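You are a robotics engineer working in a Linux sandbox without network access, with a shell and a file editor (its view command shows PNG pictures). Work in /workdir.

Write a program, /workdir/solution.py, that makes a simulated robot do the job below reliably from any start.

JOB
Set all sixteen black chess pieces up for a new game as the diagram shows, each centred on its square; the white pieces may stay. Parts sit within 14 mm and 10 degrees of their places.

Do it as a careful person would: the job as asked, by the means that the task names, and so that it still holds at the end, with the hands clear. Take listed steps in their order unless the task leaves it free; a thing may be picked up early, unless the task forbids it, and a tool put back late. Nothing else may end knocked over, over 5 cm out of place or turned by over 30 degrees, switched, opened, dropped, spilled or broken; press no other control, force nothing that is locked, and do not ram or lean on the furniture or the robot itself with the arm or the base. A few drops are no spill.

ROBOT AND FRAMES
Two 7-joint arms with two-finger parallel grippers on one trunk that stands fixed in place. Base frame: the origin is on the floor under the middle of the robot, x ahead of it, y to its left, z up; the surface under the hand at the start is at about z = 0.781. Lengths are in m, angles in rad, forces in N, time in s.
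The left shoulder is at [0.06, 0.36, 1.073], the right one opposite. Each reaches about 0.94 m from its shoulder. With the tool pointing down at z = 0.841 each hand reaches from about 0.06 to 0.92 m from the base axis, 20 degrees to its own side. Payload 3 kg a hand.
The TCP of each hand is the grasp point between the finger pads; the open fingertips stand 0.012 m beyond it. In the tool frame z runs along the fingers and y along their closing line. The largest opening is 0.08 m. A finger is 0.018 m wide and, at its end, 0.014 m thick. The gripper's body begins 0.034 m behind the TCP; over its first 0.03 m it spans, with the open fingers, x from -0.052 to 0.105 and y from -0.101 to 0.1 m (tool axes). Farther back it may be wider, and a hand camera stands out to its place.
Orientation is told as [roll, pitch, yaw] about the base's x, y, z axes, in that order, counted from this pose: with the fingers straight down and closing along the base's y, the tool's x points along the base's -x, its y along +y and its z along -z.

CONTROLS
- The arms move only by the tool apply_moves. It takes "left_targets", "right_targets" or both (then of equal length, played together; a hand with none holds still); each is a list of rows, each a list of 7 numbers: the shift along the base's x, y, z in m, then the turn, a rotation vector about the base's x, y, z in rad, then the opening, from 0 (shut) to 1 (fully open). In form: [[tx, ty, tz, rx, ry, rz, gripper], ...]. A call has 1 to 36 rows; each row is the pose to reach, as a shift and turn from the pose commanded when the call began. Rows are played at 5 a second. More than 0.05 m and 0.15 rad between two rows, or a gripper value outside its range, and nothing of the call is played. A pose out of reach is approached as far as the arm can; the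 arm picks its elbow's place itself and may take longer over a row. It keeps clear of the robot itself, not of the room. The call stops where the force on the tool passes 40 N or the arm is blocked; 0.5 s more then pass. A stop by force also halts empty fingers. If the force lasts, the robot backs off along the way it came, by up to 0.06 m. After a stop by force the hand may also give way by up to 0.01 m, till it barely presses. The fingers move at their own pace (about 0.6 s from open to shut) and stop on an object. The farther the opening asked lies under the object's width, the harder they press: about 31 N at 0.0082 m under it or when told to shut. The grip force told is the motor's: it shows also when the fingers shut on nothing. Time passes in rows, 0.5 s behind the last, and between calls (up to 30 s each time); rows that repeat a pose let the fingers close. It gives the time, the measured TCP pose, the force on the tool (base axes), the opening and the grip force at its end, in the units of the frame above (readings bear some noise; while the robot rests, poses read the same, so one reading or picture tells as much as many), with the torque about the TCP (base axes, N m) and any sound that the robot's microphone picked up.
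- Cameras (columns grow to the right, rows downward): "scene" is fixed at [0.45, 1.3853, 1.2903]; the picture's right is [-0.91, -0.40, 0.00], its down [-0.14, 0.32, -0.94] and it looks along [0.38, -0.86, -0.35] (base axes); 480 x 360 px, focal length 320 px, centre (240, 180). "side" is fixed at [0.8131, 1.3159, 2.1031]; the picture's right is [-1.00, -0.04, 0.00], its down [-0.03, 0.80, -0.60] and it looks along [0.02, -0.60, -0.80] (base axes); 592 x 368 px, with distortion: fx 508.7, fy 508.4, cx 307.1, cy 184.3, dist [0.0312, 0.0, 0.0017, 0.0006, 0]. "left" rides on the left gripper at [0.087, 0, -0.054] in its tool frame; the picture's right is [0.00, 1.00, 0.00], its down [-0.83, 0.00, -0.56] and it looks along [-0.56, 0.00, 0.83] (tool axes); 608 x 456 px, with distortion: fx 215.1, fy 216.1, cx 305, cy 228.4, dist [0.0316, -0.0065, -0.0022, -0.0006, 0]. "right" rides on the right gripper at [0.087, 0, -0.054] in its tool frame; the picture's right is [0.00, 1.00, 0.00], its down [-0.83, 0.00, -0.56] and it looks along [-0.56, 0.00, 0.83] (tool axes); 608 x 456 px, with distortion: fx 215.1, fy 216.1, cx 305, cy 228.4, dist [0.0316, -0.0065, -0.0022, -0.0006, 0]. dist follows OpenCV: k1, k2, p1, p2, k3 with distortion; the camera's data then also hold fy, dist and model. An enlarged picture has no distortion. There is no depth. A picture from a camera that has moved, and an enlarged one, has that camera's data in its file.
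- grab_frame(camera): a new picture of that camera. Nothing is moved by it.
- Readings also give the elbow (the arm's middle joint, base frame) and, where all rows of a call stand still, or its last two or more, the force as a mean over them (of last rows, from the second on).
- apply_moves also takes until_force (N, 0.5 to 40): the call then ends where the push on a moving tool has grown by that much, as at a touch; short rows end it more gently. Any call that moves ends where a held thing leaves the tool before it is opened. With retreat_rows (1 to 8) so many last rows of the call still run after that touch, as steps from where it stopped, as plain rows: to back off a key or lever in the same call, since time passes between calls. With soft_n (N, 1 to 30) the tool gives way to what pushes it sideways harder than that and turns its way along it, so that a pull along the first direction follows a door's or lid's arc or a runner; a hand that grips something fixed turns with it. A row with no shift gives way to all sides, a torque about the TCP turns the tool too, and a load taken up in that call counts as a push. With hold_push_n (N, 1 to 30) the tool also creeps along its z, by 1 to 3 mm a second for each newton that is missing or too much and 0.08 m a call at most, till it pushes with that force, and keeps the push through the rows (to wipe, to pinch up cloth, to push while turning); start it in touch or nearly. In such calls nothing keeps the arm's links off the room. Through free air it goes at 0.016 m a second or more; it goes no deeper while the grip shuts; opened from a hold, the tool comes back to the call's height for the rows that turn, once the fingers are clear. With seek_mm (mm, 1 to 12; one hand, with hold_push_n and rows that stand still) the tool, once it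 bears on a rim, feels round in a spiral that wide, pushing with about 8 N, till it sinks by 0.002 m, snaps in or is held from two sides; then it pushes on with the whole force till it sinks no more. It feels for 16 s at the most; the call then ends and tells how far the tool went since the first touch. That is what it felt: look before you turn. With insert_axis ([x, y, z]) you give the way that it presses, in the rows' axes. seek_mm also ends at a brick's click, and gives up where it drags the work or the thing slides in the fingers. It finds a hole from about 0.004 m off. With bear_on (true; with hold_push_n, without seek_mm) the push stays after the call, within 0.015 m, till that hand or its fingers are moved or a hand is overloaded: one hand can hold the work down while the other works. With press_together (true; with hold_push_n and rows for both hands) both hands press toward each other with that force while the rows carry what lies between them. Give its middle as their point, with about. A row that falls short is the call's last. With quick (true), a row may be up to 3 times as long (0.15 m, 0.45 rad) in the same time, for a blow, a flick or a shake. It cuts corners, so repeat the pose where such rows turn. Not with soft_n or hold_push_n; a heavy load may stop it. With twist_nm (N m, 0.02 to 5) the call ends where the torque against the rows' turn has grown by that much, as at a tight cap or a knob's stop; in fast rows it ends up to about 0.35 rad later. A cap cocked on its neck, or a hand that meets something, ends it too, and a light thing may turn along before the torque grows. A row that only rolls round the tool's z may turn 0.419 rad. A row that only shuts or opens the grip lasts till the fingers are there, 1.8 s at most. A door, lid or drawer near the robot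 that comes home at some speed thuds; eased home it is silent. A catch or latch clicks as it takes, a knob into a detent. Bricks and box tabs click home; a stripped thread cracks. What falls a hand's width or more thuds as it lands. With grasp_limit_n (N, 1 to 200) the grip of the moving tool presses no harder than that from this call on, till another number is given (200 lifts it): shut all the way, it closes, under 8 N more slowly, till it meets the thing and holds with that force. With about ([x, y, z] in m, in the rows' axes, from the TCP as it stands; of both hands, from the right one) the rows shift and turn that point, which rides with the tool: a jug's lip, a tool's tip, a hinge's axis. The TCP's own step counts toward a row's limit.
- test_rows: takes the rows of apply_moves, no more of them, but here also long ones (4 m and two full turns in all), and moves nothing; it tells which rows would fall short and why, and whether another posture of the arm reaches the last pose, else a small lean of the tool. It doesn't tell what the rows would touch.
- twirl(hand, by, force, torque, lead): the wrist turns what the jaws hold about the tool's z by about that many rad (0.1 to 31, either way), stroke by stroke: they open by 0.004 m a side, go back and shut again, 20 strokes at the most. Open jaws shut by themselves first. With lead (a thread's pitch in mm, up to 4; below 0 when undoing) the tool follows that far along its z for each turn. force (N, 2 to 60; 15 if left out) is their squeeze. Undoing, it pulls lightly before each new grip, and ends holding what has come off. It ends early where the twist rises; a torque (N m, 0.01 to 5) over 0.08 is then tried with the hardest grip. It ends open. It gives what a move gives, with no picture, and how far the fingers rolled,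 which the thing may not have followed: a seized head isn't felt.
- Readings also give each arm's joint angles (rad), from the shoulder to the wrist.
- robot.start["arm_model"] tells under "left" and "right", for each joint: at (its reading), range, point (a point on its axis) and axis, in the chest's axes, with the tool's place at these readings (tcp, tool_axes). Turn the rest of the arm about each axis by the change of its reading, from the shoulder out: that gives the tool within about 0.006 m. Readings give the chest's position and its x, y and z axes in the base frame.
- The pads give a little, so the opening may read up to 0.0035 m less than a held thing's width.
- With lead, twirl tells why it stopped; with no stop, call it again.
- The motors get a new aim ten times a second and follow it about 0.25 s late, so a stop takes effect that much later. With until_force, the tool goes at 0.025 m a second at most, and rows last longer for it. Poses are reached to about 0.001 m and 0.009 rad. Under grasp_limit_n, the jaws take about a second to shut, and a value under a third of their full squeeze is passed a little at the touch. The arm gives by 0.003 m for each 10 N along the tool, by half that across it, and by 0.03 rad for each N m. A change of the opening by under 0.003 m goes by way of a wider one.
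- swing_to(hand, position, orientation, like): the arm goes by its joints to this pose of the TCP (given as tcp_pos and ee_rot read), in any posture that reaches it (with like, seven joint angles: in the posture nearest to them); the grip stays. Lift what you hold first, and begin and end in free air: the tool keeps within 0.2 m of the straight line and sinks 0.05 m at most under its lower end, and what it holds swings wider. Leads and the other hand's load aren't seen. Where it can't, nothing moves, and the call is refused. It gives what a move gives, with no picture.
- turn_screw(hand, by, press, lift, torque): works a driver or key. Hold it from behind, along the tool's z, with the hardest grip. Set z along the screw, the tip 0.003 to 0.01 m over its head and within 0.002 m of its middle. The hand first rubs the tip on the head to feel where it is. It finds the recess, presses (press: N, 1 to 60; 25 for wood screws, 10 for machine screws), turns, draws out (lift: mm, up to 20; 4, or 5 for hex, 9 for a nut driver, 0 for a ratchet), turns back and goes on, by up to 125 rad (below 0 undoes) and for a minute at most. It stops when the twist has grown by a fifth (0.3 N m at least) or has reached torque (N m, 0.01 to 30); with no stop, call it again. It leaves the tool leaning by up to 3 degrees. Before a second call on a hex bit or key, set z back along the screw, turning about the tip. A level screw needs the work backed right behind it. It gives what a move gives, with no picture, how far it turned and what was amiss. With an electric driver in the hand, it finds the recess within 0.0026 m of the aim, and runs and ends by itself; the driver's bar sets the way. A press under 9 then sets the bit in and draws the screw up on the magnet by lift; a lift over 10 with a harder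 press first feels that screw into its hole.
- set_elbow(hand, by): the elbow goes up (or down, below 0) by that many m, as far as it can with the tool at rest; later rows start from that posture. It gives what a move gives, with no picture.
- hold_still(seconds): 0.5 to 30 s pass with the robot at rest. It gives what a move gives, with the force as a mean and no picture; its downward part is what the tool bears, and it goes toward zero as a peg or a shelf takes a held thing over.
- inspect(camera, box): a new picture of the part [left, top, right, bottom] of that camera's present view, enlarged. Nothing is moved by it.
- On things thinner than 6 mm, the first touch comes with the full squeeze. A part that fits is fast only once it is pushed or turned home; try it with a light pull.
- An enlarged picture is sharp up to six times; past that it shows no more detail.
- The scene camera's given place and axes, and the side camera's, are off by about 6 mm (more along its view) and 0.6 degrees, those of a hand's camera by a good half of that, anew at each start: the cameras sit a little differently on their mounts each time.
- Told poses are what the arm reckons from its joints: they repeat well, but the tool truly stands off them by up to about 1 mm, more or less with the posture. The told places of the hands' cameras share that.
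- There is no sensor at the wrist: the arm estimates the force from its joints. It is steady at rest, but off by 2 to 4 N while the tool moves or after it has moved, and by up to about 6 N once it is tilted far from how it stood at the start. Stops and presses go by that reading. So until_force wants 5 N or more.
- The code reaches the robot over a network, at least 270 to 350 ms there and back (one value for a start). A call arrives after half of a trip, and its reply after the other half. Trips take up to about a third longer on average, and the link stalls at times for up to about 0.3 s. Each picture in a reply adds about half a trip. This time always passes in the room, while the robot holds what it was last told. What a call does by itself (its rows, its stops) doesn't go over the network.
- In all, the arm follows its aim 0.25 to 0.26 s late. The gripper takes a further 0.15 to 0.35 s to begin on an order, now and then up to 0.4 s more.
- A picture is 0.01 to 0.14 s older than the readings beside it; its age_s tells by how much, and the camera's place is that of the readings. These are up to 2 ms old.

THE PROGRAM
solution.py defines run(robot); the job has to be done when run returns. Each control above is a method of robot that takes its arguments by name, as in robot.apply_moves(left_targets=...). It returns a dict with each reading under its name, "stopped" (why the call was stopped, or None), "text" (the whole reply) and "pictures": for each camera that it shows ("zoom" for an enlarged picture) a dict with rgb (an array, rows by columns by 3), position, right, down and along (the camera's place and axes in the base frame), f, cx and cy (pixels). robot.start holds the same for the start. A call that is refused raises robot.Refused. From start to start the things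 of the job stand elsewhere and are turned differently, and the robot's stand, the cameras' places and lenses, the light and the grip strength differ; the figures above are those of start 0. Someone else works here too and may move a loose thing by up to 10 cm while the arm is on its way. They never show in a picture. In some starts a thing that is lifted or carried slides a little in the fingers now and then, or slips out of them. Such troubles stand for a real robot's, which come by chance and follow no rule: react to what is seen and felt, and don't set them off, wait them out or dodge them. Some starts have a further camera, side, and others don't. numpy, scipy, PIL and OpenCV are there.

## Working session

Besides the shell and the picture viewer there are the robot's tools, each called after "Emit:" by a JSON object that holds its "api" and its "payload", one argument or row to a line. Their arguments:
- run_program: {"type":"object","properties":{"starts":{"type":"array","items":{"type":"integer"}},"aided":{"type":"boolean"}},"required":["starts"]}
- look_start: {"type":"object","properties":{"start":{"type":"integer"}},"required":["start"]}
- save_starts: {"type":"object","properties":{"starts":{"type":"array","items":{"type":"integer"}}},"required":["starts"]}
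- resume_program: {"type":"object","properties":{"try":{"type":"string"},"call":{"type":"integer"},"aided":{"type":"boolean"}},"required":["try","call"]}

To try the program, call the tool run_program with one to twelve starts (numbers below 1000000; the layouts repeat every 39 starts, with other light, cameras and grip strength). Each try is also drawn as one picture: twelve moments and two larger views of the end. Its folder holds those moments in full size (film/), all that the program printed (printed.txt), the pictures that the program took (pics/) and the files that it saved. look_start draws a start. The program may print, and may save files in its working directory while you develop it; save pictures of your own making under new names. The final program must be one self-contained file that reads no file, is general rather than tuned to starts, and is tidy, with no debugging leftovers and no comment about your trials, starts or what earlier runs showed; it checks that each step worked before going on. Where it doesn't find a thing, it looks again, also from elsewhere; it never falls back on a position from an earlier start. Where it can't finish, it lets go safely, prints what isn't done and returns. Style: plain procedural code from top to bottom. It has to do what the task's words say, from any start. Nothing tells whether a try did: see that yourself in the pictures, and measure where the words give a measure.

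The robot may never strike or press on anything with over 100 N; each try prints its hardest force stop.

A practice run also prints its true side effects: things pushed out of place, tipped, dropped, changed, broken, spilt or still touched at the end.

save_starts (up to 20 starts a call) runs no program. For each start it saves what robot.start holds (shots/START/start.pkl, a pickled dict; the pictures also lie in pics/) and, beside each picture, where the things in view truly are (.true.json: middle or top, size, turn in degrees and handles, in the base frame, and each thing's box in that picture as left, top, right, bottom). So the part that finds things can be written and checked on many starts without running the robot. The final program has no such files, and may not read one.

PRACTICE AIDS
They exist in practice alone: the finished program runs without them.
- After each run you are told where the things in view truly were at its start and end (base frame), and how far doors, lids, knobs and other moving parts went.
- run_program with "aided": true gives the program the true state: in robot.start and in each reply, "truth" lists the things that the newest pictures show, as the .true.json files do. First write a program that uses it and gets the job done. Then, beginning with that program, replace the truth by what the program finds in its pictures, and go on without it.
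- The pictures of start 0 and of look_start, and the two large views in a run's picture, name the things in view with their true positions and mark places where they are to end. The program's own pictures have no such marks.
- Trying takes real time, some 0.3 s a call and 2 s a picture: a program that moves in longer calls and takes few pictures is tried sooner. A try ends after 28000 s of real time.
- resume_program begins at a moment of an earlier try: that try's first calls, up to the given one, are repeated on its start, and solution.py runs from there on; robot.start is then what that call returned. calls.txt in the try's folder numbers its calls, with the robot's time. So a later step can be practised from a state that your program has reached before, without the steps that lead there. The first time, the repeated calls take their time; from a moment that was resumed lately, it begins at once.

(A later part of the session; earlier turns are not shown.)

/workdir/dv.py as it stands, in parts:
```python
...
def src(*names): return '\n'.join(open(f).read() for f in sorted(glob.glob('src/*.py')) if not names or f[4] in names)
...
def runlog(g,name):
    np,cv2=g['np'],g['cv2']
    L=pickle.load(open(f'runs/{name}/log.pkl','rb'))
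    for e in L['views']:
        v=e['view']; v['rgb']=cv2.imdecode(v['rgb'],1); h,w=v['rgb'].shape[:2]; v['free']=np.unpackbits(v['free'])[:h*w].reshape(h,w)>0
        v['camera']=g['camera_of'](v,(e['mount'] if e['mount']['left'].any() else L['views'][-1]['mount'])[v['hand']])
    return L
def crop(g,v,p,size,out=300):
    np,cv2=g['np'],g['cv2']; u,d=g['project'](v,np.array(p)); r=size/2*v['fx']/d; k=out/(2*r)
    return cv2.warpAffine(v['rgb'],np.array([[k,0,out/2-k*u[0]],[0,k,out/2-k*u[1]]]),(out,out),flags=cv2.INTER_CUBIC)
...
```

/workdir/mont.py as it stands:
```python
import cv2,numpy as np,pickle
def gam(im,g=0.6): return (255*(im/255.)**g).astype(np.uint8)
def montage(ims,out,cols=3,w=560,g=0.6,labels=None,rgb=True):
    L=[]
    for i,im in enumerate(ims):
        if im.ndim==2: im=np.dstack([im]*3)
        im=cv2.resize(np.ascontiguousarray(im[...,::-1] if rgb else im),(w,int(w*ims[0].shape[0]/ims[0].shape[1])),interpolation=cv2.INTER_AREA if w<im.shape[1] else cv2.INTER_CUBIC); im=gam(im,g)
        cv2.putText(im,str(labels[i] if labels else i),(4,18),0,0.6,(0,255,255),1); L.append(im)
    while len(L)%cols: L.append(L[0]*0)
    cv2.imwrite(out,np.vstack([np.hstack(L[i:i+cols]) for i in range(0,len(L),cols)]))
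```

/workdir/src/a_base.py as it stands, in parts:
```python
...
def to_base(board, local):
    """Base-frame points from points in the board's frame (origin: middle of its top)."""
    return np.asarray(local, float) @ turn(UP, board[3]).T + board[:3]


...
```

```bash
cd /workdir; cat dv.py q2.py p1.py tr.py; cut -c1-260 runs/014_start27/dev.txt | head -90
```

```text
import glob,pickle,time,sys,json
from tr import truth
from mont import montage,gam
def src(*names): return '\n'.join(open(f).read() for f in sorted(glob.glob('src/*.py')) if not names or f[4] in names)
STARTS=[4,8,13,22,23,25,28,35]
def survey(g,s,raw=False):
    d=pickle.load(open(glob.glob(f'runs/006_start{s}/survey.pkl')[0],'rb'))
    np=g['np']; job={'mount':{h:np.zeros(6) for h in g['HANDS']},'board':d['board']}; V=[]
    for sh in d['shots']:
        job['reading']=sh['reading']
        if sh['box'] or raw: V.append(g['make_view'](job,sh['hand'],sh['picture']))
    return job,V
def overlay(g,v,P,scale=1.5):
    np,cv2=g['np'],g['cv2']
    im=cv2.resize(gam(v['rgb']),None,fx=scale,fy=scale)
    for p in P:
        m=g['cover'](v,[p]); cs,_=cv2.findContours(cv2.resize(m,None,fx=scale,fy=scale,interpolation=0),cv2.RETR_LIST,cv2.CHAIN_APPROX_NONE)
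        cv2.drawContours(im,cs,-1,(255,0,0) if p['colour']=='black' else (0,120,255),1)
        u=g['project'](v,p['foot'])[0]*scale
        if abs(u).max()<3000: cv2.putText(im,'N' if p['kind']=='knight' else p['kind'][0].upper(),(int(u[0]),int(u[1])),0,0.45,(0,255,0),1)
    return im
def compare(g,P,T):
    np=g['np']; out=[]; worst=0
    for t in T:
        d=[np.linalg.norm(g['piece_middle'](p)-t['centre']) for p in P]; p=P[int(np.argmin(d))]; e=min(d)*1000; tl=np.degrees(g['tilt_of'](p))
        yaw=np.degrees(np.arctan2(p['axes'][1,0],p['axes'][0,0])); dy=(yaw-t['yaw']+180)%360-180
        if p['kind']!=t['name'][6:] or e>2.5 or abs(tl-t['tilt'])>3 or t['tilt']>5 or (p['kind']=='knight' and abs(dy)>5): out.append(f"{t['name'][6:]}->{p['kind']} e{e:.1f} tilt{t['tilt']}/{tl:.0f}"+(f" dyaw{dy:.0f}" if p['kind']=='knight' else ''))
        else: worst=max(worst,e)
    return f'n{len(P)} worst {worst:.1f} '+' | '.join(out)
def runlog(g,name):
    np,cv2=g['np'],g['cv2']
    L=pickle.load(open(f'runs/{name}/log.pkl','rb'))
    for e in L['views']:
        v=e['view']; v['rgb']=cv2.imdecode(v['rgb'],1); h,w=v['rgb'].shape[:2]; v['free']=np.unpackbits(v['free'])[:h*w].reshape(h,w)>0
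        v['camera']=g['camera_of'](v,(e['mount'] if e['mount']['left'].any() else L['views'][-1]['mount'])[v['hand']])
    return L
def crop(g,v,p,size,out=300):
    np,cv2=g['np'],g['cv2']; u,d=g['project'](v,np.array(p)); r=size/2*v['fx']/d; k=out/(2*r)
    return cv2.warpAffine(v['rgb'],np.array([[k,0,out/2-k*u[0]],[0,k,out/2-k*u[1]]]),(out,out),flags=cv2.INTER_CUBIC)
def logsurvey(g,name,k=0):
    np=g['np']; L=runlog(g,name); a,z=L['surveys'][k]; E=L['views'][a:z]; V=[e['view'] for e in E]
    job={'board':E[0]['board'].copy(),'mount':E[0]['mount']}; g['calibrate'](job,V); b=job['board']
    for v in V: g['add_evidence'](v,b)
    T=E[-1]['truth']; T=T['things'] if isinstance(T,dict) else T
    return job,V,T
from dv import *
exec(src('a','b','c','d','e','f'))
np.set_printoptions(suppress=True,linewidth=200,precision=3)
def cmp(P,T):
    out=[]; worst=0
    for t in T:
        d=[np.linalg.norm(piece_middle(p)-t['centre']) for p in P]; p=P[int(np.argmin(d))]; e=min(d)*1000; tl=np.degrees(tilt_of(p))
        dy=(np.degrees(azimuth(p['axes'][:,0]))-t['yaw']+180)%360-180
        if p['kind']!=t['name'][6:] or e>5.5 or abs(tl-t['tilt'])>8: out.append(f"BAD {t['name'][6:]}->{p['kind']} e{e:.1f} tilt{t['tilt']}/{tl:.0f}")
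        elif p['kind']=='knight' and t['tilt']<30: out.append(f"{dy:.0f}")
        else: worst=max(worst,e)
    return f'n{len(P)} worst {worst:.1f} '+' | '.join(out)
if __name__=='__main__':
  for name in sys.argv[1:]:
    job,V,T=logsurvey(globals(),name); b=job['board']; t=time.time()
    P=find_black_pieces(V,b)
    print(name,cmp(P,T or truth(int(name.split('start')[1])%39)),round(time.time()-t))
from dv import *
exec(src('a','b','c','d','e','f'))
np.set_printoptions(suppress=True,linewidth=200,precision=3)
WH=[('knight',82,82),('knight',72,-140),('pawn',-27,-82),('pawn',-76,-22),('pawn',135,-134),('pawn',135,134),('pawn',135,-80),('pawn',135,28)]
def setup(s):
    T=truth(s); ys=[t['centre'][1] for t in T]
    from tr import load
    d=load(s); job={'reading':d,'mount':{h:np.zeros(6) for h in HANDS},'failures':[],'working':'right'}
    b=find_plate([make_view(job,h,d['pictures'][h]) for h in HANDS])[1]
    b=np.array([round(b[0]*20)/20,round(b[1]*20)/20,0.791,0]); job['board']=b; job['ground']=bare_ground(b); P=[]
    for t in T:
        k=t['name'][6:]; c=np.array(t['centre'])
        if t['tilt']>30:
            out=np.sign(c[1]-b[1])*np.pi/2 if abs(c[1]-b[1])>0.22 else np.pi
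            hd=np.radians(t['yaw'])+(np.pi/2 if k in('king','rook') else np.pi/2)
            if np.cos(hd-out)<0: hd+=np.pi
            if np.cos(hd-out)<0.5: hd=out
            P.append(settled(b,lying_piece(b,k,'black',c,SHAPES[k]['height']/2,hd,np.pi/2)))
        else: P.append(make_piece(k,'black',[c[0],c[1],surface_z(b,c)],spin=np.radians(t['yaw'])))
    for k,x,y in WH: P.append(make_piece(k,'white',to_base(b,[x/1000,y/1000,0])))
    job['pieces']=P; return job
def show(job,m):
    p=m['piece']; b=job['board']; f=lambda v:(to_board(b,v[:3])[:2]*1000).round().astype(int).tolist()
    return f"{p['kind']:6s} {m['goal']:6s} {m['hand'][0]} {f(m['take'])}->{f(m['put'])} yaw {np.degrees(m['take'][3]):.0f}->{np.degrees(m['put'][3]):.0f} lean {np.degrees(m['take'][4]):.0f}->{np.degrees(m['put'][4]):.0f} open {m['opening']*1000:.0f} cost {m['cost']:.1f}"+(f" lift {1000*(m['route'][0,2]-m['take'][2]):.0f}" if 'route' in m else '')
if __name__=='__main__':
  verbose=len(sys.argv)<4
  for s in map(int,sys.argv[1:]):
    job=setup(s); t=time.time(); M=[]
    for k in range(30):
        m=next_move(job)
        if not m: break
        m['route']=carry_route(m['hand'],m['take'],m['put'],m['opening'],in_frame(m['piece'],*frame_of(m['take'])),terrain_of(job,others(job,m['piece'])))[0]
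        if verbose or is_lying(m['piece']) or m['goal']!='square': print('  ',show(job,m))
        M.append(m); job['pieces']=[outcome(m) if p is m['piece'] else p for p in job['pieces']]
    print(s,'moves',len(M),'left',[(p['kind'],is_lying(p)) for p,_ in unplaced(job)],'lifts',[int(1000*(m['route'][0,2]-m['take'][2])) for m in M if 'route' in m],'maxcost',round(max(m['cost'] for m in M),1),'t',round(time.time()-t))
import json,glob,pickle,numpy as np
def truth(s):
    T={}
    for f in glob.glob(f'shots/{s}/pics/*.true.json'):
        for t in json.load(open(f))['things']:
            T[(t['name'],tuple(t['centre']))]=t
    return list(T.values())
def load(s): return pickle.load(open(f'shots/{s}/start.pkl','rb'))
if __name__=='__main__':
  for s in range(20):
    T=truth(s); d=load(s)
    print(s,len(T),list(d['pictures']),d['left_tcp_pos'],d['right_tcp_pos'],d['chest position'])
    print('   ',' | '.join(f"{t['name'][6:8]} {t['centre'][0]:.3f},{t['centre'][1]:.3f}"+(f" z{t['foot_top_z'][0]}" if t['foot_top_z'][0]!=T[0]['foot_top_z'][0] or t is T[0] else '')+(f" tilt{t['tilt']}" if t['tilt'] else '')+(f" y{t['yaw']:.0f}" if 'kni' in t['name'] else '') for t in T))
[36s #20] SURVEY True views 0.. board [0.801 0.    0.791 0.005] cpu 16 black 16 todo 16
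    bqueen [27.0, -24.5, 0.0] tilt 0 | bbishop [24.3, 35.5, 0.0] tilt 0 | brook [-21.3, 69.2, 0.0] tilt 0 | bking [-172.1, 105.8, 0.0] tilt 0 | bknight [-76.0, -128.0, 0.0] tilt 0 az -15 | bknight [4.4, 159.5, 0.0] tilt 0 az 143 | brook [-178.6, -0.0, 0.0] til
    q [array([-0.43,  0.25, -0.04,  1.96,  0.02,  0.93, -0.48]), array([-0.16,  0.44,  0.38,  1.64, -0.08,  1.03, -0.95])]
[36s #20] MOVE bbishop [-128.2, -102.5, 0.0] tilt 0 square left -> [-189.0, -81.0] yaw -105>-105 lean 10>10 cost 0.6
    confirm v8 True shift [-1.8  1.2] purity 0.95 stray 4 bbishop [-130.0, -101.3, 0.0] tilt 0  TRUE black bishop d [-0.5  1.2  0. ] yaw -103.0 tilt 0
    pick True err [ 0.2 -0.5  0.3] [0.2 0.2] gap 13.4 exp 14.4 F [2.0, -3.8, 1.7] q [ 0.3   1.    0.48  1.23 -0.28  0.93 -1.11]
    letgo at [-189.8, -82.0, 54.6] [-104.9   10.1] gap 13.4 F [1.3, -4.3, 2.2] q [ 0.23  0.81  0.5   1.6  -0.27  0.76 -1.05]
    confirm v9 True shift [-0.8 -0.3] purity 0.94 stray 14 bbishop [-189.8, -81.3, 0.0] tilt 0  TRUE black bishop d [-0.4  1.9  0. ] yaw -102.0 tilt 0
[69s #29] MOVE brook [-178.6, -0.0, 0.0] tilt 0 square left -> [-189.0, -189.0] yaw -120>-105 lean 10>10 cost 1.6
    confirm v10 True shift [-0.8  1.5] purity 0.88 stray 9 brook [-179.4, 1.5, 0.0] tilt 0  TRUE black rook d [-0.5  1.7 -0.5] yaw -108.0 tilt 0
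    pick True err [ 0.1 -0.4  0.3] [-0.3 -0. ] gap 17.6 exp 20.0 F [2.3, -3.7, 2.4] q [ 0.03  0.76  0.57  1.74 -0.3   0.77 -1.41]
    letgo at [-189.1, -189.9, 49.6] [-105.1   10. ] gap 17.6 F [2.4, -3.5, 1.6] q [ 0.46  1.05  0.47  1.15 -0.3   0.94 -0.97]
    confirm v11 True shift [-0.3 -0.3] purity 0.85 stray 38 brook [-189.3, -189.3, 0.0] tilt 0  TRUE black rook d [-0.4  1.9 -0.5] yaw -93.0 tilt 0
[88s #38] MOVE bking [-172.1, 105.8, 0.0] tilt 0 square left -> [-189.0, -27.0] yaw -105>-105 lean 0>0 cost 0.7
    confirm v12 True shift [-0.7  1.8] purity 0.94 stray 26 bking [-172.8, 107.6, 0.0] tilt 0  TRUE black king d [-0.4  1.9  0. ] yaw 109.0 tilt 0
    pick True err [ 0.  -0.1  0.5] [-0.  0.] gap 16.7 exp 17.6 F [1.8, -4.6, -1.1] q [ 0.03  0.54  0.41  1.94 -0.31  0.73 -1.21]
    letgo at [-188.7, -27.2, 73.9] [-105.     0.1] gap 16.7 F [1.1, -4.0, 1.9] q [ 0.25  0.68  0.42  1.69 -0.35  0.84 -1.02]
    confirm v13 True shift [-0.4  0. ] purity 0.94 stray 5 bking [-189.4, -27.0, 0.0] tilt 0  TRUE black king d [-0.3  2.2  0. ] yaw 109.0 tilt 0
[107s #47] MOVE brook [-21.3, 69.2, 0.0] tilt 0 square left -> [-189.0, 189.0] yaw -90>-135 lean 10>10 cost 1.8
    confirm v14 True shift [-1.5  1.1] purity 0.91 stray 6 brook [-22.8, 70.3, 0.0] tilt 0  TRUE black rook d [-1.2  1.4 -0.5] yaw -97.0 tilt 0
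    pick True err [-0.1  0.1  0.9] [0.2 0.3] gap 17.6 exp 20.0 F [-0.4, -3.9, 4.2] q [ 0.1   1.01  0.38  1.18 -0.18  0.93 -1.16]
    letgo at [-189.6, 188.3, 50.1] [-135.2   10.1] gap 17.6 F [0.0, -4.6, 1.8] q [-0.35  0.57  0.63  2.05 -0.27  0.73 -1.93]
    confirm v15 True shift [-1.5 -0.8] purity 0.89 stray 63 brook [-190.5, 188.2, 0.0] tilt 0  TRUE black rook d [-0.5  1.4 -0.5] yaw -142.0 tilt 0
[127s #56] MOVE bknight [-76.0, -128.0, 0.0] tilt 0 az -15 square right -> [-189.0, -135.0] yaw -15>90 lean -10>-10 cost 1.8
    confirm v16 True shift [-0.3 -1.5] purity 0.70 stray 34 bknight [-76.3, -129.5, 0.0] tilt 0 az -15  TRUE black knight d [-1.7  0.3  0.5] yaw -14.0 tilt 0
    pick True err [ 0.3 -0.6  0.6] [-0.1 -0.1] gap 14.3 exp 14.0 F [1.1, 2.2, -0.5] q [ 0.18  0.85  0.18  1.37 -0.05  1.08  0.6 ]
[153s #65]     STOP stopped in row 3 (right hand): the force on the tool changed by as much as was asked; the commanded pose now l
[153s #65]     travel False right stopped stopped in row 3 (right hand): the force on the tool changed by as much as was asked; the commanded pose now lies on the row's line, as far along as the tool got at [ 0.613 -0.136  0.851  1.577 -0.169] goal [ 0.613 -0.
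    letgo at [-189.2, -135.1, 59.5] [90.3 -9.7] gap 11.8 F [0.8, -0.2, 0.7] q [ 0.    0.54  0.44  1.96 -0.52  0.82 -0.8 ]
    confirm v17 False shift [0. 0.] purity -0.85 stray 107 bknight [-189.0, -135.0, 0.0] tilt 0 az 90  TRUE black knight d [ -4.3 -27.8  -3.5] yaw 86.0 tilt 24
[156s #68]   FAILED
[239s #107] SURVEY True views 18.. board [0.801 0.    0.791 0.001] cpu 51 black 15 todo 12
    bking [-188.2, -29.2, 0.0] tilt 0 | bqueen [26.7, -24.2, 0.0] tilt 0 | bbishop [24.6, 35.5, 0.0] tilt 0 | bknight [4.0, 159.5, 0.0] tilt 0 az 147 | bknight [-176.5, -113.7, 15.6] tilt 100 az 116 | brook [-190.1, 187.2, 0.0] tilt 0 | bpawn [-111.8, 25.5, 0.
    q [array([0.2 , 0.09, 0.37, 2.23, 0.08, 1.  , 0.52]), array([-0.53,  0.25,  0.07,  1.96, -0.02,  0.93, -0.46])]
[239s #107] MOVE bknight [-176.5, -113.7, 15.6] tilt 100 az 116 lie right -> [-255.0, -81.0] yaw -64>45 lean -12>-12 cost 11.0
    confirm v34 False shift [-1.3  0.4] purity 0.88 stray 549 bknight [-177.9, -113.3, 14.4] tilt 89 az 112  TRUE black bishop d [  3.4 -10.1 -18.1] yaw -107.0 tilt 0
[273s #109]   FAILED
[348s #148] SURVEY True views 35.. board [0.801 0.    0.791 0.001] cpu 37 black 15 todo 12
    bking [-188.2, -29.2, 0.0] tilt 0 | bqueen [26.7, -24.5, 0.0] tilt 0 | bknight [-176.5, -113.9, 15.7] tilt 100 az 116 | bknight [4.3, 159.6, 0.0] tilt 0 az 143 | bbishop [24.6, 35.5, 0.0] tilt 0 | brook [-190.2, 187.1, 0.0] tilt 0 | brook [-187.4, -190.3, 
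    q [array([ 0.14, -0.06,  0.38,  2.35,  0.14,  1.03,  0.43]), array([-0.49,  0.25,  0.03,  1.96, -0.  ,  0.93, -0.46])]
[348s #148] MOVE bknight [-176.5, -113.9, 15.7] tilt 100 az 116 lie left -> [-255.0, -81.0] yaw -64>45 lean -12>-12 cost 11.3
    confirm v51 True shift [-2.2  0.1] purity 0.82 stray 547 bknight [-178.7, -113.8, 15.1] tilt 95 az 112  TRUE black bishop d [  2.5 -10.5 -20.5] yaw -107.0 tilt 0
[387s #152]     travel False left stopped None at [ 0.612 -0.079  0.822 -1.203 -0.195] goal [ 0.61  -0.076  0.806 -1.194 -0.209] gap 0.0517 F [-2.0, 0.4, 28.0] q [ 0.39  0.96  0.44  1.31 -0.51  1.16 -0.26] | []
    pick False err [ 2.2 -2.9 15.6] [-0.5  0.8] gap 51.7 exp 32.2 F [-2.0, 0.4, 28.0] q [ 0.39  0.96  0.44  1.31 -0.51  1.16 -0.26]
    letgo at [-188.9, -79.2, 30.7] [-68.9 -11.2] gap 51.7 F [-2.0, 0.4, 28.0] q [ 0.39  0.96  0.44  1.31 -0.51  1.16 -0.26]
[390s #154]     travel False left stopped None at [ 0.61  -0.076  0.887 -1.203 -0.209] goal [ 0.613 -0.08   0.902 -1.203 -0.195] gap 0.0517 F [0.4, -5.4, -1.6] q [ 0.37  0.85  0.47  1.31 -0.46  1.27 -0.29] | []
[390s #154]   FAILED
[470s #192] SURVEY True views 52.. board [ 0.801 -0.     0.791 -0.   ] cpu 42 black 15 todo 12
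    bking [-188.2, -29.2, 0.0] tilt 0 | bqueen [26.6, -24.5, 0.0] tilt 0 | bknight [4.0, 159.5, 0.0] tilt 0 az 145 | bbishop [24.3, 35.5, 0.0] tilt 0 | bknight [-177.0, -115.3, 15.6] tilt 100 az 115 | brook [-190.1, 186.7, 0.0] tilt 0 | bpawn [-53.4, 138.6, 0.
    q [array([-0.38,  0.25, -0.1 ,  1.96,  0.03,  0.94, -0.49]), array([0.2 , 0.2 , 0.42, 2.13, 0.04, 1.  , 0.61])]
[470s #192] MOVE bknight [-177.0, -115.3, 15.6] tilt 100 az 115 lie left -> [-255.0, -81.0] yaw -65>45 lean -12>-12 cost 13.3
    confirm v68 True shift [0.  1.4] purity 0.84 stray 595 bknight [-177.0, -113.9, 14.9] tilt 98 az 115  TRUE black bishop d [  1.7 -10.5 -22.2] yaw -107.0 tilt 0
[506s #195]     travel False left stopped None at [ 0.613 -0.08   0.822 -1.139 -0.194] goal [ 0.609 -0.077  0.806 -1.141 -0.209] gap 0.0517 F [-3.0, -0.2, 29.6] q [ 0.4   0.96  0.43  1.3  -0.48  1.16 -0.22] | []
    pick False err [ 3.5 -2.2 16. ] [0.1 0.9] gap 51.7 exp 32.5 F [-3.0, -0.2, 29.6] q [ 0.4   0.96  0.43  1.3  -0.48  1.16 -0.22]
    letgo at [-188.1, -79.4, 31.1] [-65.3 -11.1] gap 51.7 F [-3.0, -0.2, 29.6] q [ 0.4   0.96  0.43  1.3  -0.48  1.16 -0.22]
[508s #197]     travel False left stopped None at [ 0.609 -0.077  0.886 -1.14  -0.211] goal [ 0.613 -0.08   0.902 -1.139 -0.194] gap 0.0517 F [1.3, -3.3, -2.5] q [ 0.38  0.85  0.45  1.31 -0.44  1.27 -0.24] | []
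[508s #197]   FAILED
[586s #235] SURVEY True views 69.. board [ 0.801 -0.     0.791  0.001] cpu 43 black 15 todo 12
    bking [-188.2, -29.2, 0.0] tilt 0 | bqueen [27.0, -24.5, 0.0] tilt 0 | bknight [3.9, 159.5, 0.0] tilt 0 az 142 | bbishop [24.3, 35.5, 0.0] tilt 0 | bknight [-176.7, -115.4, 15.6] tilt 100 az 115 | brook [-190.1, 187.1, 0.0] tilt 0 | bpawn [-111.8, 25.5, 0.
    q [array([-0.48,  0.25,  0.01,  1.96,  0.  ,  0.94, -0.47]), array([0.13, 0.09, 0.44, 2.24, 0.09, 0.99, 0.52])]
[586s #235] MOVE bpawn [-111.8, 25.5, 0.0] tilt 0 square left -> [-135.0, 27.0] yaw 0>0 lean 0>0 cost 2.1
    confirm v85 True shift [-0.3  0.4] purity 0.94 stray 4 bpawn [-112.1, 25.9, 0.0] tilt 0  TRUE black pawn d [-0.1  0.6  0. ] yaw -141.0 tilt 0
    pick True err [ 0.5 -0.2  0.5] [ 0.1 -0.2] gap 13.4 exp 14.8 F [-1.9, -2.2, 1.2] q [ 0.28  0.83  0.26  1.49 -0.25  0.85  0.63]
    letgo at [-135.2, 26.7, 35.8] [0.1 0.4] gap 13.4 F [-1.0, -4.8, 1.7] q [ 0.26  0.77  0.28  1.62 -0.28  0.79  0.67]
    confirm v86 True shift [ 0.  -0.7] purity 0.93 stray 19 bpawn [-135.0, 26.3, 0.0] tilt 0  TRUE black pawn d [-0. -0.  0.] yaw -141.0 tilt 0
[631s #244] MOVE bpawn [-108.6, 107.8, 0.0] tilt 0 square left -> [-135.0, 81.0] yaw 30>30 lean 0>0 cost 2.3
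    confirm v87 True shift [0. 0.] purity 0.91 stray 6 bpawn [-108.6, 107.8, 0.0] tilt 0  TRUE black pawn d [0.3 0.5 0. ] yaw 111.0 tilt 0
    pick True err [ 0.7 -0.   0.2] [0.1 0.3] gap 13.7 exp 14.8 F [0.6, -2.6, 3.1] q [ 0.23  0.73  0.17  1.67 -0.17  0.76  1.01]
    letgo at [-135.0, 81.2, 35.3] [29.6  0.2] gap 13.7 F [0.9, -3.7, 0.9] q [ 0.25  0.69  0.2   1.73 -0.2   0.73  1.07]
    confirm v88 True shift [-0.7 -0.7] purity 0.92 stray 32 bpawn [-135.7, 80.3, 0.0] tilt 0  TRUE black pawn d [ 0.2 -0.   0. ] yaw 111.0 tilt 0
[649s #253] MOVE bpawn [-84.1, 191.0, 0.0] tilt 0 square left -> [-135.0, 189.0] yaw 30>30 lean -10>-10 cost 2.4
    confirm v89 True shift [-0.3  0. ] purity 0.90 stray 10 bpawn [-84.4, 191.0, 0.0] tilt 0  TRUE black pawn d [0.4 0.7 0. ] yaw -87.0 tilt 0
    pick True err [ 0.1 -0.3  0.3] [ 0.1 -0.1] gap 13.3 exp 14.8 F [1.5, -5.5, 2.5] q [ 0.07  0.78  0.2   1.55 -0.02  0.95  0.75]
    letgo at [-135.3, 189.1, 35.8] [30.  -9.9] gap 13.3 F [1.1, -3.3, 2.3] q [ 0.04  0.65  0.23  1.79 -0.03  0.84  0.78]
    confirm v90 True shift [0.  0.3] purity 0.92 stray 84 bpawn [-135.0, 189.3, 0.0] tilt 0  TRUE black pawn d [-0.2 -0.   0. ] yaw -88.0 tilt 0
[666s #262] MOVE bknight [3.9, 159.5, 0.0] tilt 0 az 142 square left -> [-189.0, 135.0] yaw -38>-90 lean 0>0 cost 2.3
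    confirm v91 True shift [ 0.3 -0.3] purity 0.84 stray 81 bknight [4.2, 159.2, 0.0] tilt 0 az 142  TRUE black knight d [ 1.  -0.9  0.5] yaw 142.0 tilt 0
    pick True err [-0.4  0.4  0.4] [-0.1 -0. ] gap 14.1 exp 14.0 F [0.0, -5.0, 2.4] q [ 0.07  1.03  0.31  1.1  -0.31  1.06 -0.27]
    letgo at [-189.1, 135.4, 50.8] [-90.1   0.3] gap 14.1 F [2.2, -5.1, 1.9] q [-0.17  0.57  0.56  2.03 -0.47  0.67 -0.88]
    confirm v92 True shift [-0.8  0.7] purity 0.85 stray 24 bknight [-189.8, 135.7, 0.0] tilt 0 az 90  TRUE black knight d [-1.  -0.7  0.5] yaw 90.0 tilt 0
[685s #271] MOVE bpawn [-53.4, 138.8, 0.0] tilt 0 square left -> [-135.0, 135.0] yaw -135>-135 lean 0>0 cost 2.7
    confirm v93 True shift [-0.5  0.3] purity 0.93 stray 2 bpawn [-53.9, 139.1, 0.0] tilt 0  TRUE black pawn d [-0.1  0.9  0. ] yaw -56.0 tilt 0
    pick True err [-0.1 -0.1 -0.5] [-0.1  0.2] gap 13.7 exp 14.8 F [1.7, -3.6, 1.3] q [-0.15  0.96  0.61  1.42 -0.61  0.95 -1.74]
    letgo at [-134.6, 134.4, 34.9] [-135.    -0.2] gap 13.7 F [0.0, -3.3, 2.9] q [-0.24  0.77  0.66  1.8  -0.64  0.8  -1.61]
    confirm v94 True shift [0.3 0. ] purity 0.93 stray 39 bpawn [-134.7, 135.0, 0.0] tilt 0  TRUE black pawn d [0.1 0.7 0. ] yaw -56.0 tilt 0
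[703s #280] MOVE bpawn [-107.0, -188.0, 0.0] tilt 0 square right -> [-135.0, -189.0] yaw 0>0 lean -10>-10 cost 2.8
    confirm v95 True shift [ 0.  -0.4] purity 0.91 stray 44 bpawn [-107.0, -188.4, 0.0] tilt 0  TRUE black pawn d [0.2 0.3 0. ] yaw 7.0 tilt 0
    pick True err [-0.1 -0.3  0.4] [0.1 0.4] gap 13.7 exp 14.8 F [2.6, 1.5, -0.2] q [ 0.05  0.74  0.24  1.62 -0.14  0.96  0.33]
    letgo at [-135.0, -189.2, 36.3] [ -0.3 -10. ] gap 13.7 F [-0.9, -1.0, 2.7] q [ 0.03  0.67  0.26  1.74 -0.15  0.92  0.36]
    confirm v96 True shift [-0.7  1.5] purity 0.89 stray 82 bpawn [-135.7, -187.5, 0.0] tilt 0  TRUE black pawn d [-0.5  1.2  0. ] yaw 7.0 tilt 0
```

```bash
cd /workdir; cat > q14.py <<'E'
from dv import *
exec(src('a','b','c','d','e','f'))
L=runlog(globals(),'014_start27')
ims=[]
for i in (16,17,18,19,20,21,22,23,24,25,34,51):
    v=L['views'][i]['view']; b=L['views'][30]['board']
    p=to_base(b,(-0.189,-0.11,0.03)) if i!=16 else to_base(b,(-0.076,-0.128,0.03))
    ims.append(gam(crop(globals(),v,p,0.16,300)))
cv2.imwrite('m.png',np.vstack([np.hstack(ims[k:k+4]) for k in (0,4,8)])[...,::-1])
E
python q14.py; grep -n "STOP" runs/014_*/dev.txt | cut -c1-120 | head -30; grep -h -A1 "STOP" runs/014_*/dev.txt | grep -c travel
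```

```text
runs/014_start20/dev.txt:68:[372s #154]     STOP stopped in row 3 (right hand): the force on the tool changed by as much
runs/014_start27/dev.txt:27:[153s #65]     STOP stopped in row 3 (right hand): the force on the tool changed by as much 
runs/014_start27/dev.txt:498:[2709s #1213]     STOP stopped in row 9 (right hand): the held thing left the tool; the com
runs/014_start3/dev.txt:78:[397s #170]     STOP stopped in row 12 (right hand): the held thing left the tool; the comman
runs/014_start3/dev.txt:109:[590s #245]     STOP stopped in row 7 (left hand): the force on the tool changed by as much 
runs/014_start3/dev.txt:121:[636s #265]     STOP stopped in row 7 (left hand): the force on the tool changed by as much 
runs/014_start8/dev.txt:12:[80s #35]     STOP stopped in row 1 (left hand): the held thing left the tool; the commanded 
7
```

View /workdir/m.png

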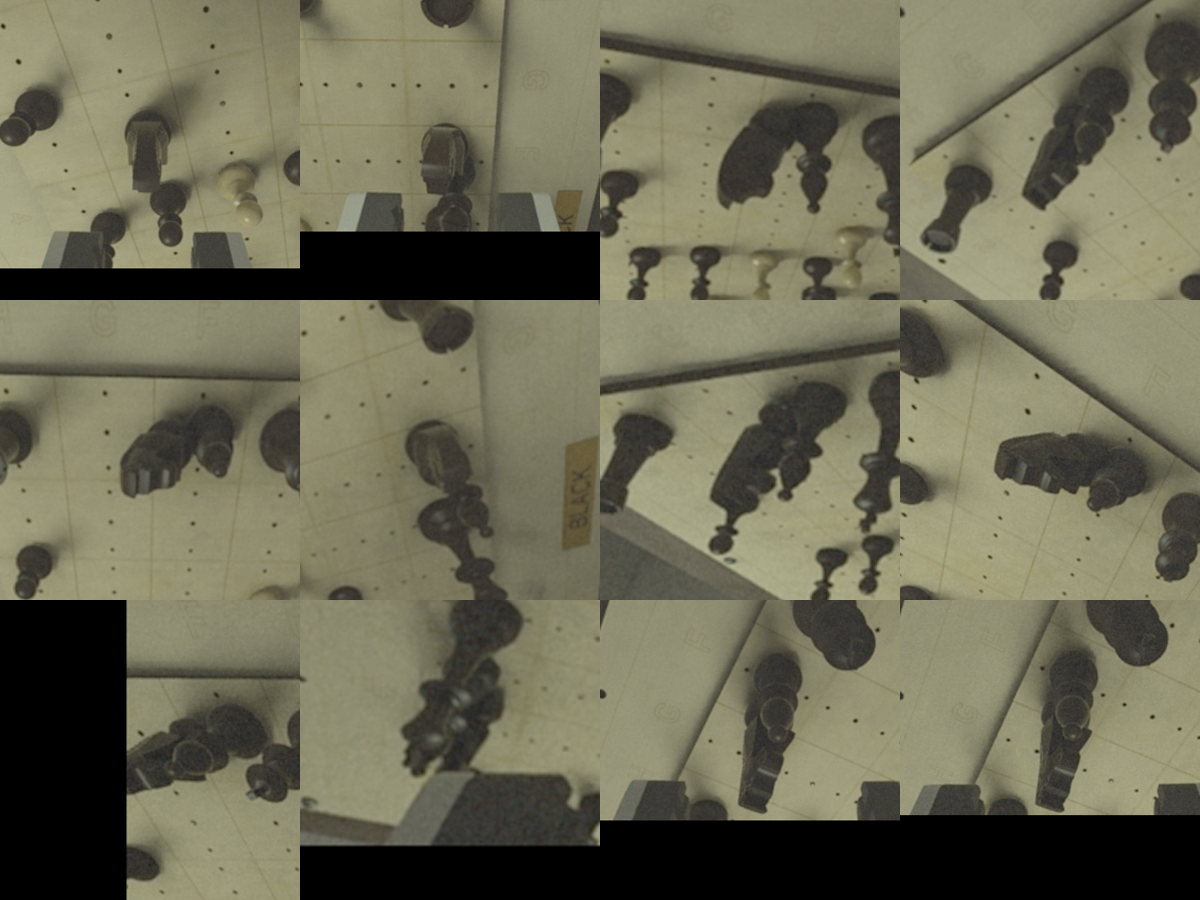

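```bash
cd /workdir; cat > q15.py <<'E'
import glob,re
tot=0
for f in sorted(glob.glob('runs/0*/dev.txt')):
    L=open(f).read().splitlines()
    if 'start27' in f and '014' in f: L=L[:30]
    idx=[i for i,l in enumerate(L) if ' MOVE ' in l]+[len(L)]
    for a,b in zip(idx,idx[1:]):
        blk=[l for l in L[a:b] if 'SURVEY' not in l and not l.startswith('    b') and not l.startswith('    q')]
        p=[l for l in blk if 'pick True' in l]; g=[l for l in blk if 'letgo' in l]
        if not p or not g: continue
        tot+=1
        g0=float(re.search(r'gap ([\d.]+)',p[0])[1]); g1=float(re.search(r'gap ([\d.]+)',g[0])[1])
        c=[l for l in blk if 'confirm' in l][1:]
        sh=re.search(r'd \[(.*?)\]',c[0]) if c else None
        s=re.search(r'shift \[(.*?)\]',c[0]) if c else None
        big=s and max(abs(float(x)) for x in s[1].split())>4
        if abs(g0-g1)>0.8 or any('STOP' in l or 'travel' in l for l in blk) or big or (c and 'False' in c[0]):
            print(f[5:-8],re.sub(r'\[.*?\] ','',blk[0][:150],1)[5:140],'| gap',g0,g1,'|',re.search(r'at \[.*?\]',g[0])[0],re.search(r'F \[.*?\]',g[0])[0],'|',(c[0][12:48]+c[0][c[0].find('TRUE'):]) if c else '', 'EARLY' if any('force on the tool' in l for l in blk) else '')
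print(tot)
E
python q15.py | cut -c1-330
```

```text
009_start1 brook [-215.2, -46.7, -9.8] tilt 8 az -64 square left -> [-189.0, -189.0] yaw -45>-45 lean 0>0 cost 1.3 | gap 15.9 15.9 | at [-186.8, -195.5, 48.8] F [-1.6, 0.9, 3.1] | v16 True shift [-4.9 -2.3] purity 0.TRUE black rook d [-0.   1.6 -0.5] yaw 137.0 tilt 0 
009_start1 bknight [-101.0, -117.3, 0.0] tilt 0 az -32 square right -> [-189.0, -135.0] yaw -32>90 lean 0>0 cost 7.6 | gap 14.1 14.1 | at [-188.8, -134.3, 50.0] F [-1.6, -0.1, 0.5] | v51 True shift [-0.8  5.6] purity 0.TRUE black knight d [-0.9  0.4  0.5] yaw 92.0 tilt 0 
009_start13 bknight [-14.9, 255.2, 5.1] tilt 98 az 75 lie left -> [-189.0, -135.0] yaw 75>-135 lean -20>-20 cost 15.2 | gap 26.9 26.9 | at [-171.3, -117.8, 18.7] F [1.8, -0.7, 0.1] | v18 True shift [4.7 2.3] purity 0.86TRUE black knight d [2.6 1.6 2.6] yaw 161.0 tilt 92 
009_start26 bking [-255.3, 78.5, -10.0] tilt 0 square right -> [-189.0, -27.0] yaw 165>165 lean 0>0 cost 0.6 | gap 16.5 0.0 | at [-191.4, -21.4, 83.4] F [1.0, 0.8, 0.5] |  
009_start26 bpawn [5.5, -183.9, 0.3] tilt 12 az 112 square right -> [-135.0, -135.0] yaw 0>0 lean 0>0 cost 3.0 | gap 13.8 13.8 | at [-137.2, -129.1, 37.2] F [0.9, 1.0, 1.6] | v52 True shift [-1.8 11. ] purity 0.TRUE black pawn d [-1.  2. -1.] yaw -126.0 tilt 3 
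009_start26 bpawn [-22.3, -19.2, 0.0] tilt 0 square left -> [-135.0, -27.0] yaw -30>-135 lean 10>10 cost 5.9 | gap 13.2 0.0 | at [-130.4, -27.8, 55.1] F [-0.7, -0.4, 2.6] |  
009_start5 bknight [4.6, 177.9, 0.0] tilt 0 az -144 square left -> [-189.0, 135.0] yaw 36>-90 lean 0>0 cost 2.3 | gap 14.0 12.5 | at [-188.4, 134.6, 60.6] F [-5.6, 0.6, 25.1] | v38 True shift [-0.8 -8.2] purity 0.TRUE black knight d [-2.3 -1.1  0.5] yaw 90.0 tilt 0 
009_start6 brook [-230.4, -52.4, 4.6] tilt 95 az -174 lie left -> [-255.0, -81.0] yaw 6>-45 lean -12>-12 cost 8.9 | gap 17.9 17.9 | at [-270.1, -66.0, 5.7] F [-0.1, -0.8, 1.7] | v9 True shift [-0.4 -0.3] purity 0.9TRUE black rook d [-0.9  0.3  0.3] yaw -160.0 tilt 95 
012_start10 bpawn [-25.9, -149.6, 0.0] tilt 0 square right -> [-135.0, -81.0] yaw 135>135 lean 0>0 cost 6.4 | gap 14.0 14.0 | at [-135.2, -80.3, 35.7] F [0.1, 0.0, 3.6] | v57 True shift [-0.7  1.5] purity 0.TRUE black pawn d [-0.8  2.6  0. ] yaw -102.0 tilt 0 
012_start12 bpawn [-370.9, 52.3, -27.5] tilt 100 az 82 lie right -> [-255.0, -27.0] yaw 82>135 lean -12>-12 cost 10.8 | gap 12.9 12.9 | at [-263.1, -18.2, 6.1] F [-0.6, 3.3, 1.0] | v26 True shift [10.7  1.7] purity 0.TRUE black pawn d [-1.1 -0.3 -0.3] yaw -115.0 tilt 99 
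012_start12 bking [-206.8, 136.4, 0.0] tilt 0 square right -> [-189.0, -27.0] yaw 150>150 lean 0>0 cost 0.7 | gap 16.4 2.3 | at [-187.9, -23.1, 86.9] F [-2.0, 5.7, 25.3] | v32 True shift [-3.   5.7] purity 0.TRUE black king d [-0.4 -1.7  0. ] yaw 150.0 tilt 0 
012_start12 bknight [-143.4, -6.7, 0.0] tilt 0 az 16 square right -> [-189.0, -135.0] yaw 16>90 lean -10>-10 cost 3.3 | gap 14.4 0.0 | at [-138.1, -25.8, 107.2] F [-0.1, 0.9, -1.2] |  
012_start12 bbishop [-190.5, -78.5, 0.0] tilt 0 stand left -> [-189.0, -135.0] yaw -45>-45 lean 0>0 cost 0.0 | gap 13.3 5.9 | at [-187.3, -135.5, 69.1] F [-4.5, 2.9, 26.0] |  
012_start12 bknight [-76.5, 13.8, 15.4] tilt 99 az -159 lie right -> [-255.0, -27.0] yaw 201>135 lean -12>-12 cost 19.6 | gap 27.7 27.7 | at [-260.8, -18.6, 5.9] F [-1.7, 2.2, 3.6] | v71 False shift [0. 0.] purity 0.25 TRUE black knight d [-6.4  9.1 -5.8] yaw -68.0 tilt 86 
012_start14 brook [-232.0, 0.7, 4.6] tilt 95 az 175 lie right -> [-255.0, -135.0] yaw -5>45 lean -12>-12 cost 9.4 | gap 17.6 17.6 | at [-269.8, -150.5, 6.2] F [0.4, -0.7, 2.7] | v44 True shift [ 4.3 -0.7] purity 0.TRUE black rook d [-2.1  2.6 -0.7] yaw -49.0 tilt 95 
012_start14 bknight [-28.9, -24.7, 0.0] tilt 0 az -15 square right -> [-189.0, -135.0] yaw -15>90 lean 10>10 cost 4.7 | gap 14.1 14.1 | at [-189.2, -135.3, 50.1] F [-0.1, -1.8, 6.0] | v74 True shift [-1.   4.5] purity 0.TRUE black knight d [-2.2  2.1  0.5] yaw 90.0 tilt 0 
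012_start15 brook [-315.9, 86.6, -26.4] tilt 95 az 172 stand right -> [-189.0, 189.0] yaw 172>0 lean -48>34 cost 7.3 | gap 17.5 17.7 | at [-182.0, 191.1, 62.3] F [0.5, 1.5, 16.7] | v26 True shift [-2.2  6. ] purity 0.TRUE black rook d [-1.1  0.1 -0.5] yaw 68.0 tilt 0 
012_start16 bpawn [-327.6, 50.8, -41.0] tilt 0 square right -> [-135.0, 27.0] yaw 15>15 lean -10>-10 cost 9.6 | gap 13.7 13.7 | at [-134.5, 26.6, 35.9] F [0.7, 1.1, 2.8] | v89 True shift [4.5 0.4] purity 0.94TRUE black pawn d [-0.  -0.9  0. ] yaw -17.0 tilt 0 
012_start17 bbishop [-233.0, -109.9, 4.7] tilt 98 az -133 stand left -> [-189.0, -81.0] yaw -133>-105 lean -42>43 cost 4.7 | gap 13.0 13.0 | at [-189.4, -82.7, 55.2] F [-2.1, 0.0, 8.8] | v33 True shift [-4.1  4.5] purity 0.TRUE black bishop d [-0.1  1.1  0. ] yaw 26.0 tilt 0 
012_start17 bpawn [-313.7, -157.5, -41.0] tilt 0 square left -> [-135.0, -81.0] yaw -15>-30 lean -10>-10 cost 7.1 | gap 13.7 13.7 | at [-134.6, -81.0, 35.2] F [0.6, -0.9, 0.7] | v59 True shift [ 4.3 -1.3] purity 0.TRUE black pawn d [-0.7  1.3  0. ] yaw -122.0 tilt 0 
014_start20 bpawn [-81.3, -212.0, 0.0] tilt 0 square right -> [-135.0, -135.0] yaw 135>135 lean 10>10 cost 2.9 | gap 13.9 13.9 | at [-135.0, -134.5, 36.3] F [0.2, 0.0, 0.8] | v40 True shift [-1.9  0.9] purity 0.TRUE black pawn d [-1.3 -0.6 -1. ] yaw -36.0 tilt 5 EARLY
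014_start27 bknight [-76.0, -128.0, 0.0] tilt 0 az -15 square right -> [-189.0, -135.0] yaw -15>90 lean -10>-10 cost 1.8 | gap 14.3 11.8 | at [-189.2, -135.1, 59.5] F [0.8, -0.2, 0.7] | v17 False shift [0. 0.] purity -0.85TRUE black knight d [ -4.3 -27.8  -3.5] yaw 86.0 tilt 24 EARLY
014_start29 bpawn [-3.8, -188.3, 0.2] tilt 9 az -180 square right -> [-135.0, -135.0] yaw -30>-30 lean 0>0 cost 2.8 | gap 13.2 13.2 | at [-139.9, -134.6, 36.8] F [0.0, 0.0, -0.2] | v40 True shift [-3.6  4.8] purity 0.TRUE black pawn d [-1.5  1.8 -1. ] yaw 53.0 tilt 5 
014_start3 bpawn [-16.8, -6.4, 0.0] tilt 0 square right -> [-135.0, -27.0] yaw 165>45 lean -20>-20 cost 5.8 | gap 13.8 0.0 | at [-54.1, 32.8, 76.7] F [-0.4, 0.2, -0.9] |  
014_start3 bqueen [43.8, -46.5, 0.0] tilt 0 square right -> [-189.0, 27.0] yaw 180>135 lean -20>-20 cost 6.1 | gap 17.7 17.2 | at [-188.4, 26.4, 70.9] F [-0.7, 0.8, 1.3] | v59 True shift [ 3.  -5.6] purity 0.TRUE black queen d [-0.1 -0.1  0. ] yaw -138.0 tilt 0 
014_start3 bknight [-16.5, 199.5, 0.0] tilt 0 az -81 square left -> [-189.0, 135.0] yaw 99>-90 lean -20>-20 cost 6.6 | gap 14.0 13.8 | at [-188.8, 135.1, 52.1] F [-0.7, -0.2, 3.9] | v61 True shift [-0.8  2.2] purity 0.TRUE black knight d [-0.9 -0.3  0.5] yaw 86.0 tilt 0 EARLY
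014_start3 bpawn [-255.8, -134.0, -10.0] tilt 0 square left -> [-135.0, -27.0] yaw -165>0 lean 0>0 cost 7.5 | gap 13.5 13.5 | at [-134.5, -26.9, 34.8] F [-0.7, -0.1, 3.0] | v65 True shift [-1.5  0. ] purity 0.TRUE black pawn d [-1.6  0.5  0. ] yaw 132.0 tilt 0 EARLY
014_start8 bbishop [-131.4, -91.2, 0.0] tilt 0 square left -> [-189.0, -81.0] yaw -90>-90 lean 10>10 cost 0.5 | gap 12.6 0.0 | at [-188.8, -80.6, 62.9] F [0.3, 0.3, -0.1] |  
470/workdir/q15.py:18: DeprecationWarning: 'count' is passed as positional argument
  print(f[5:-8],re.sub(r'\[.*?\] ','',blk[0][:150],1)[5:140],'| gap',g0,g1,'|',re.search(r'at \[.*?\]',g[0])[0],re.search(r'F \[.*?\]',g[0])[0],'|',(c[0][12:48]+c[0][c[0].find('TRUE'):]) if c else '', 'EARLY' if any('force on the tool' in l for l in blk) else '')
```

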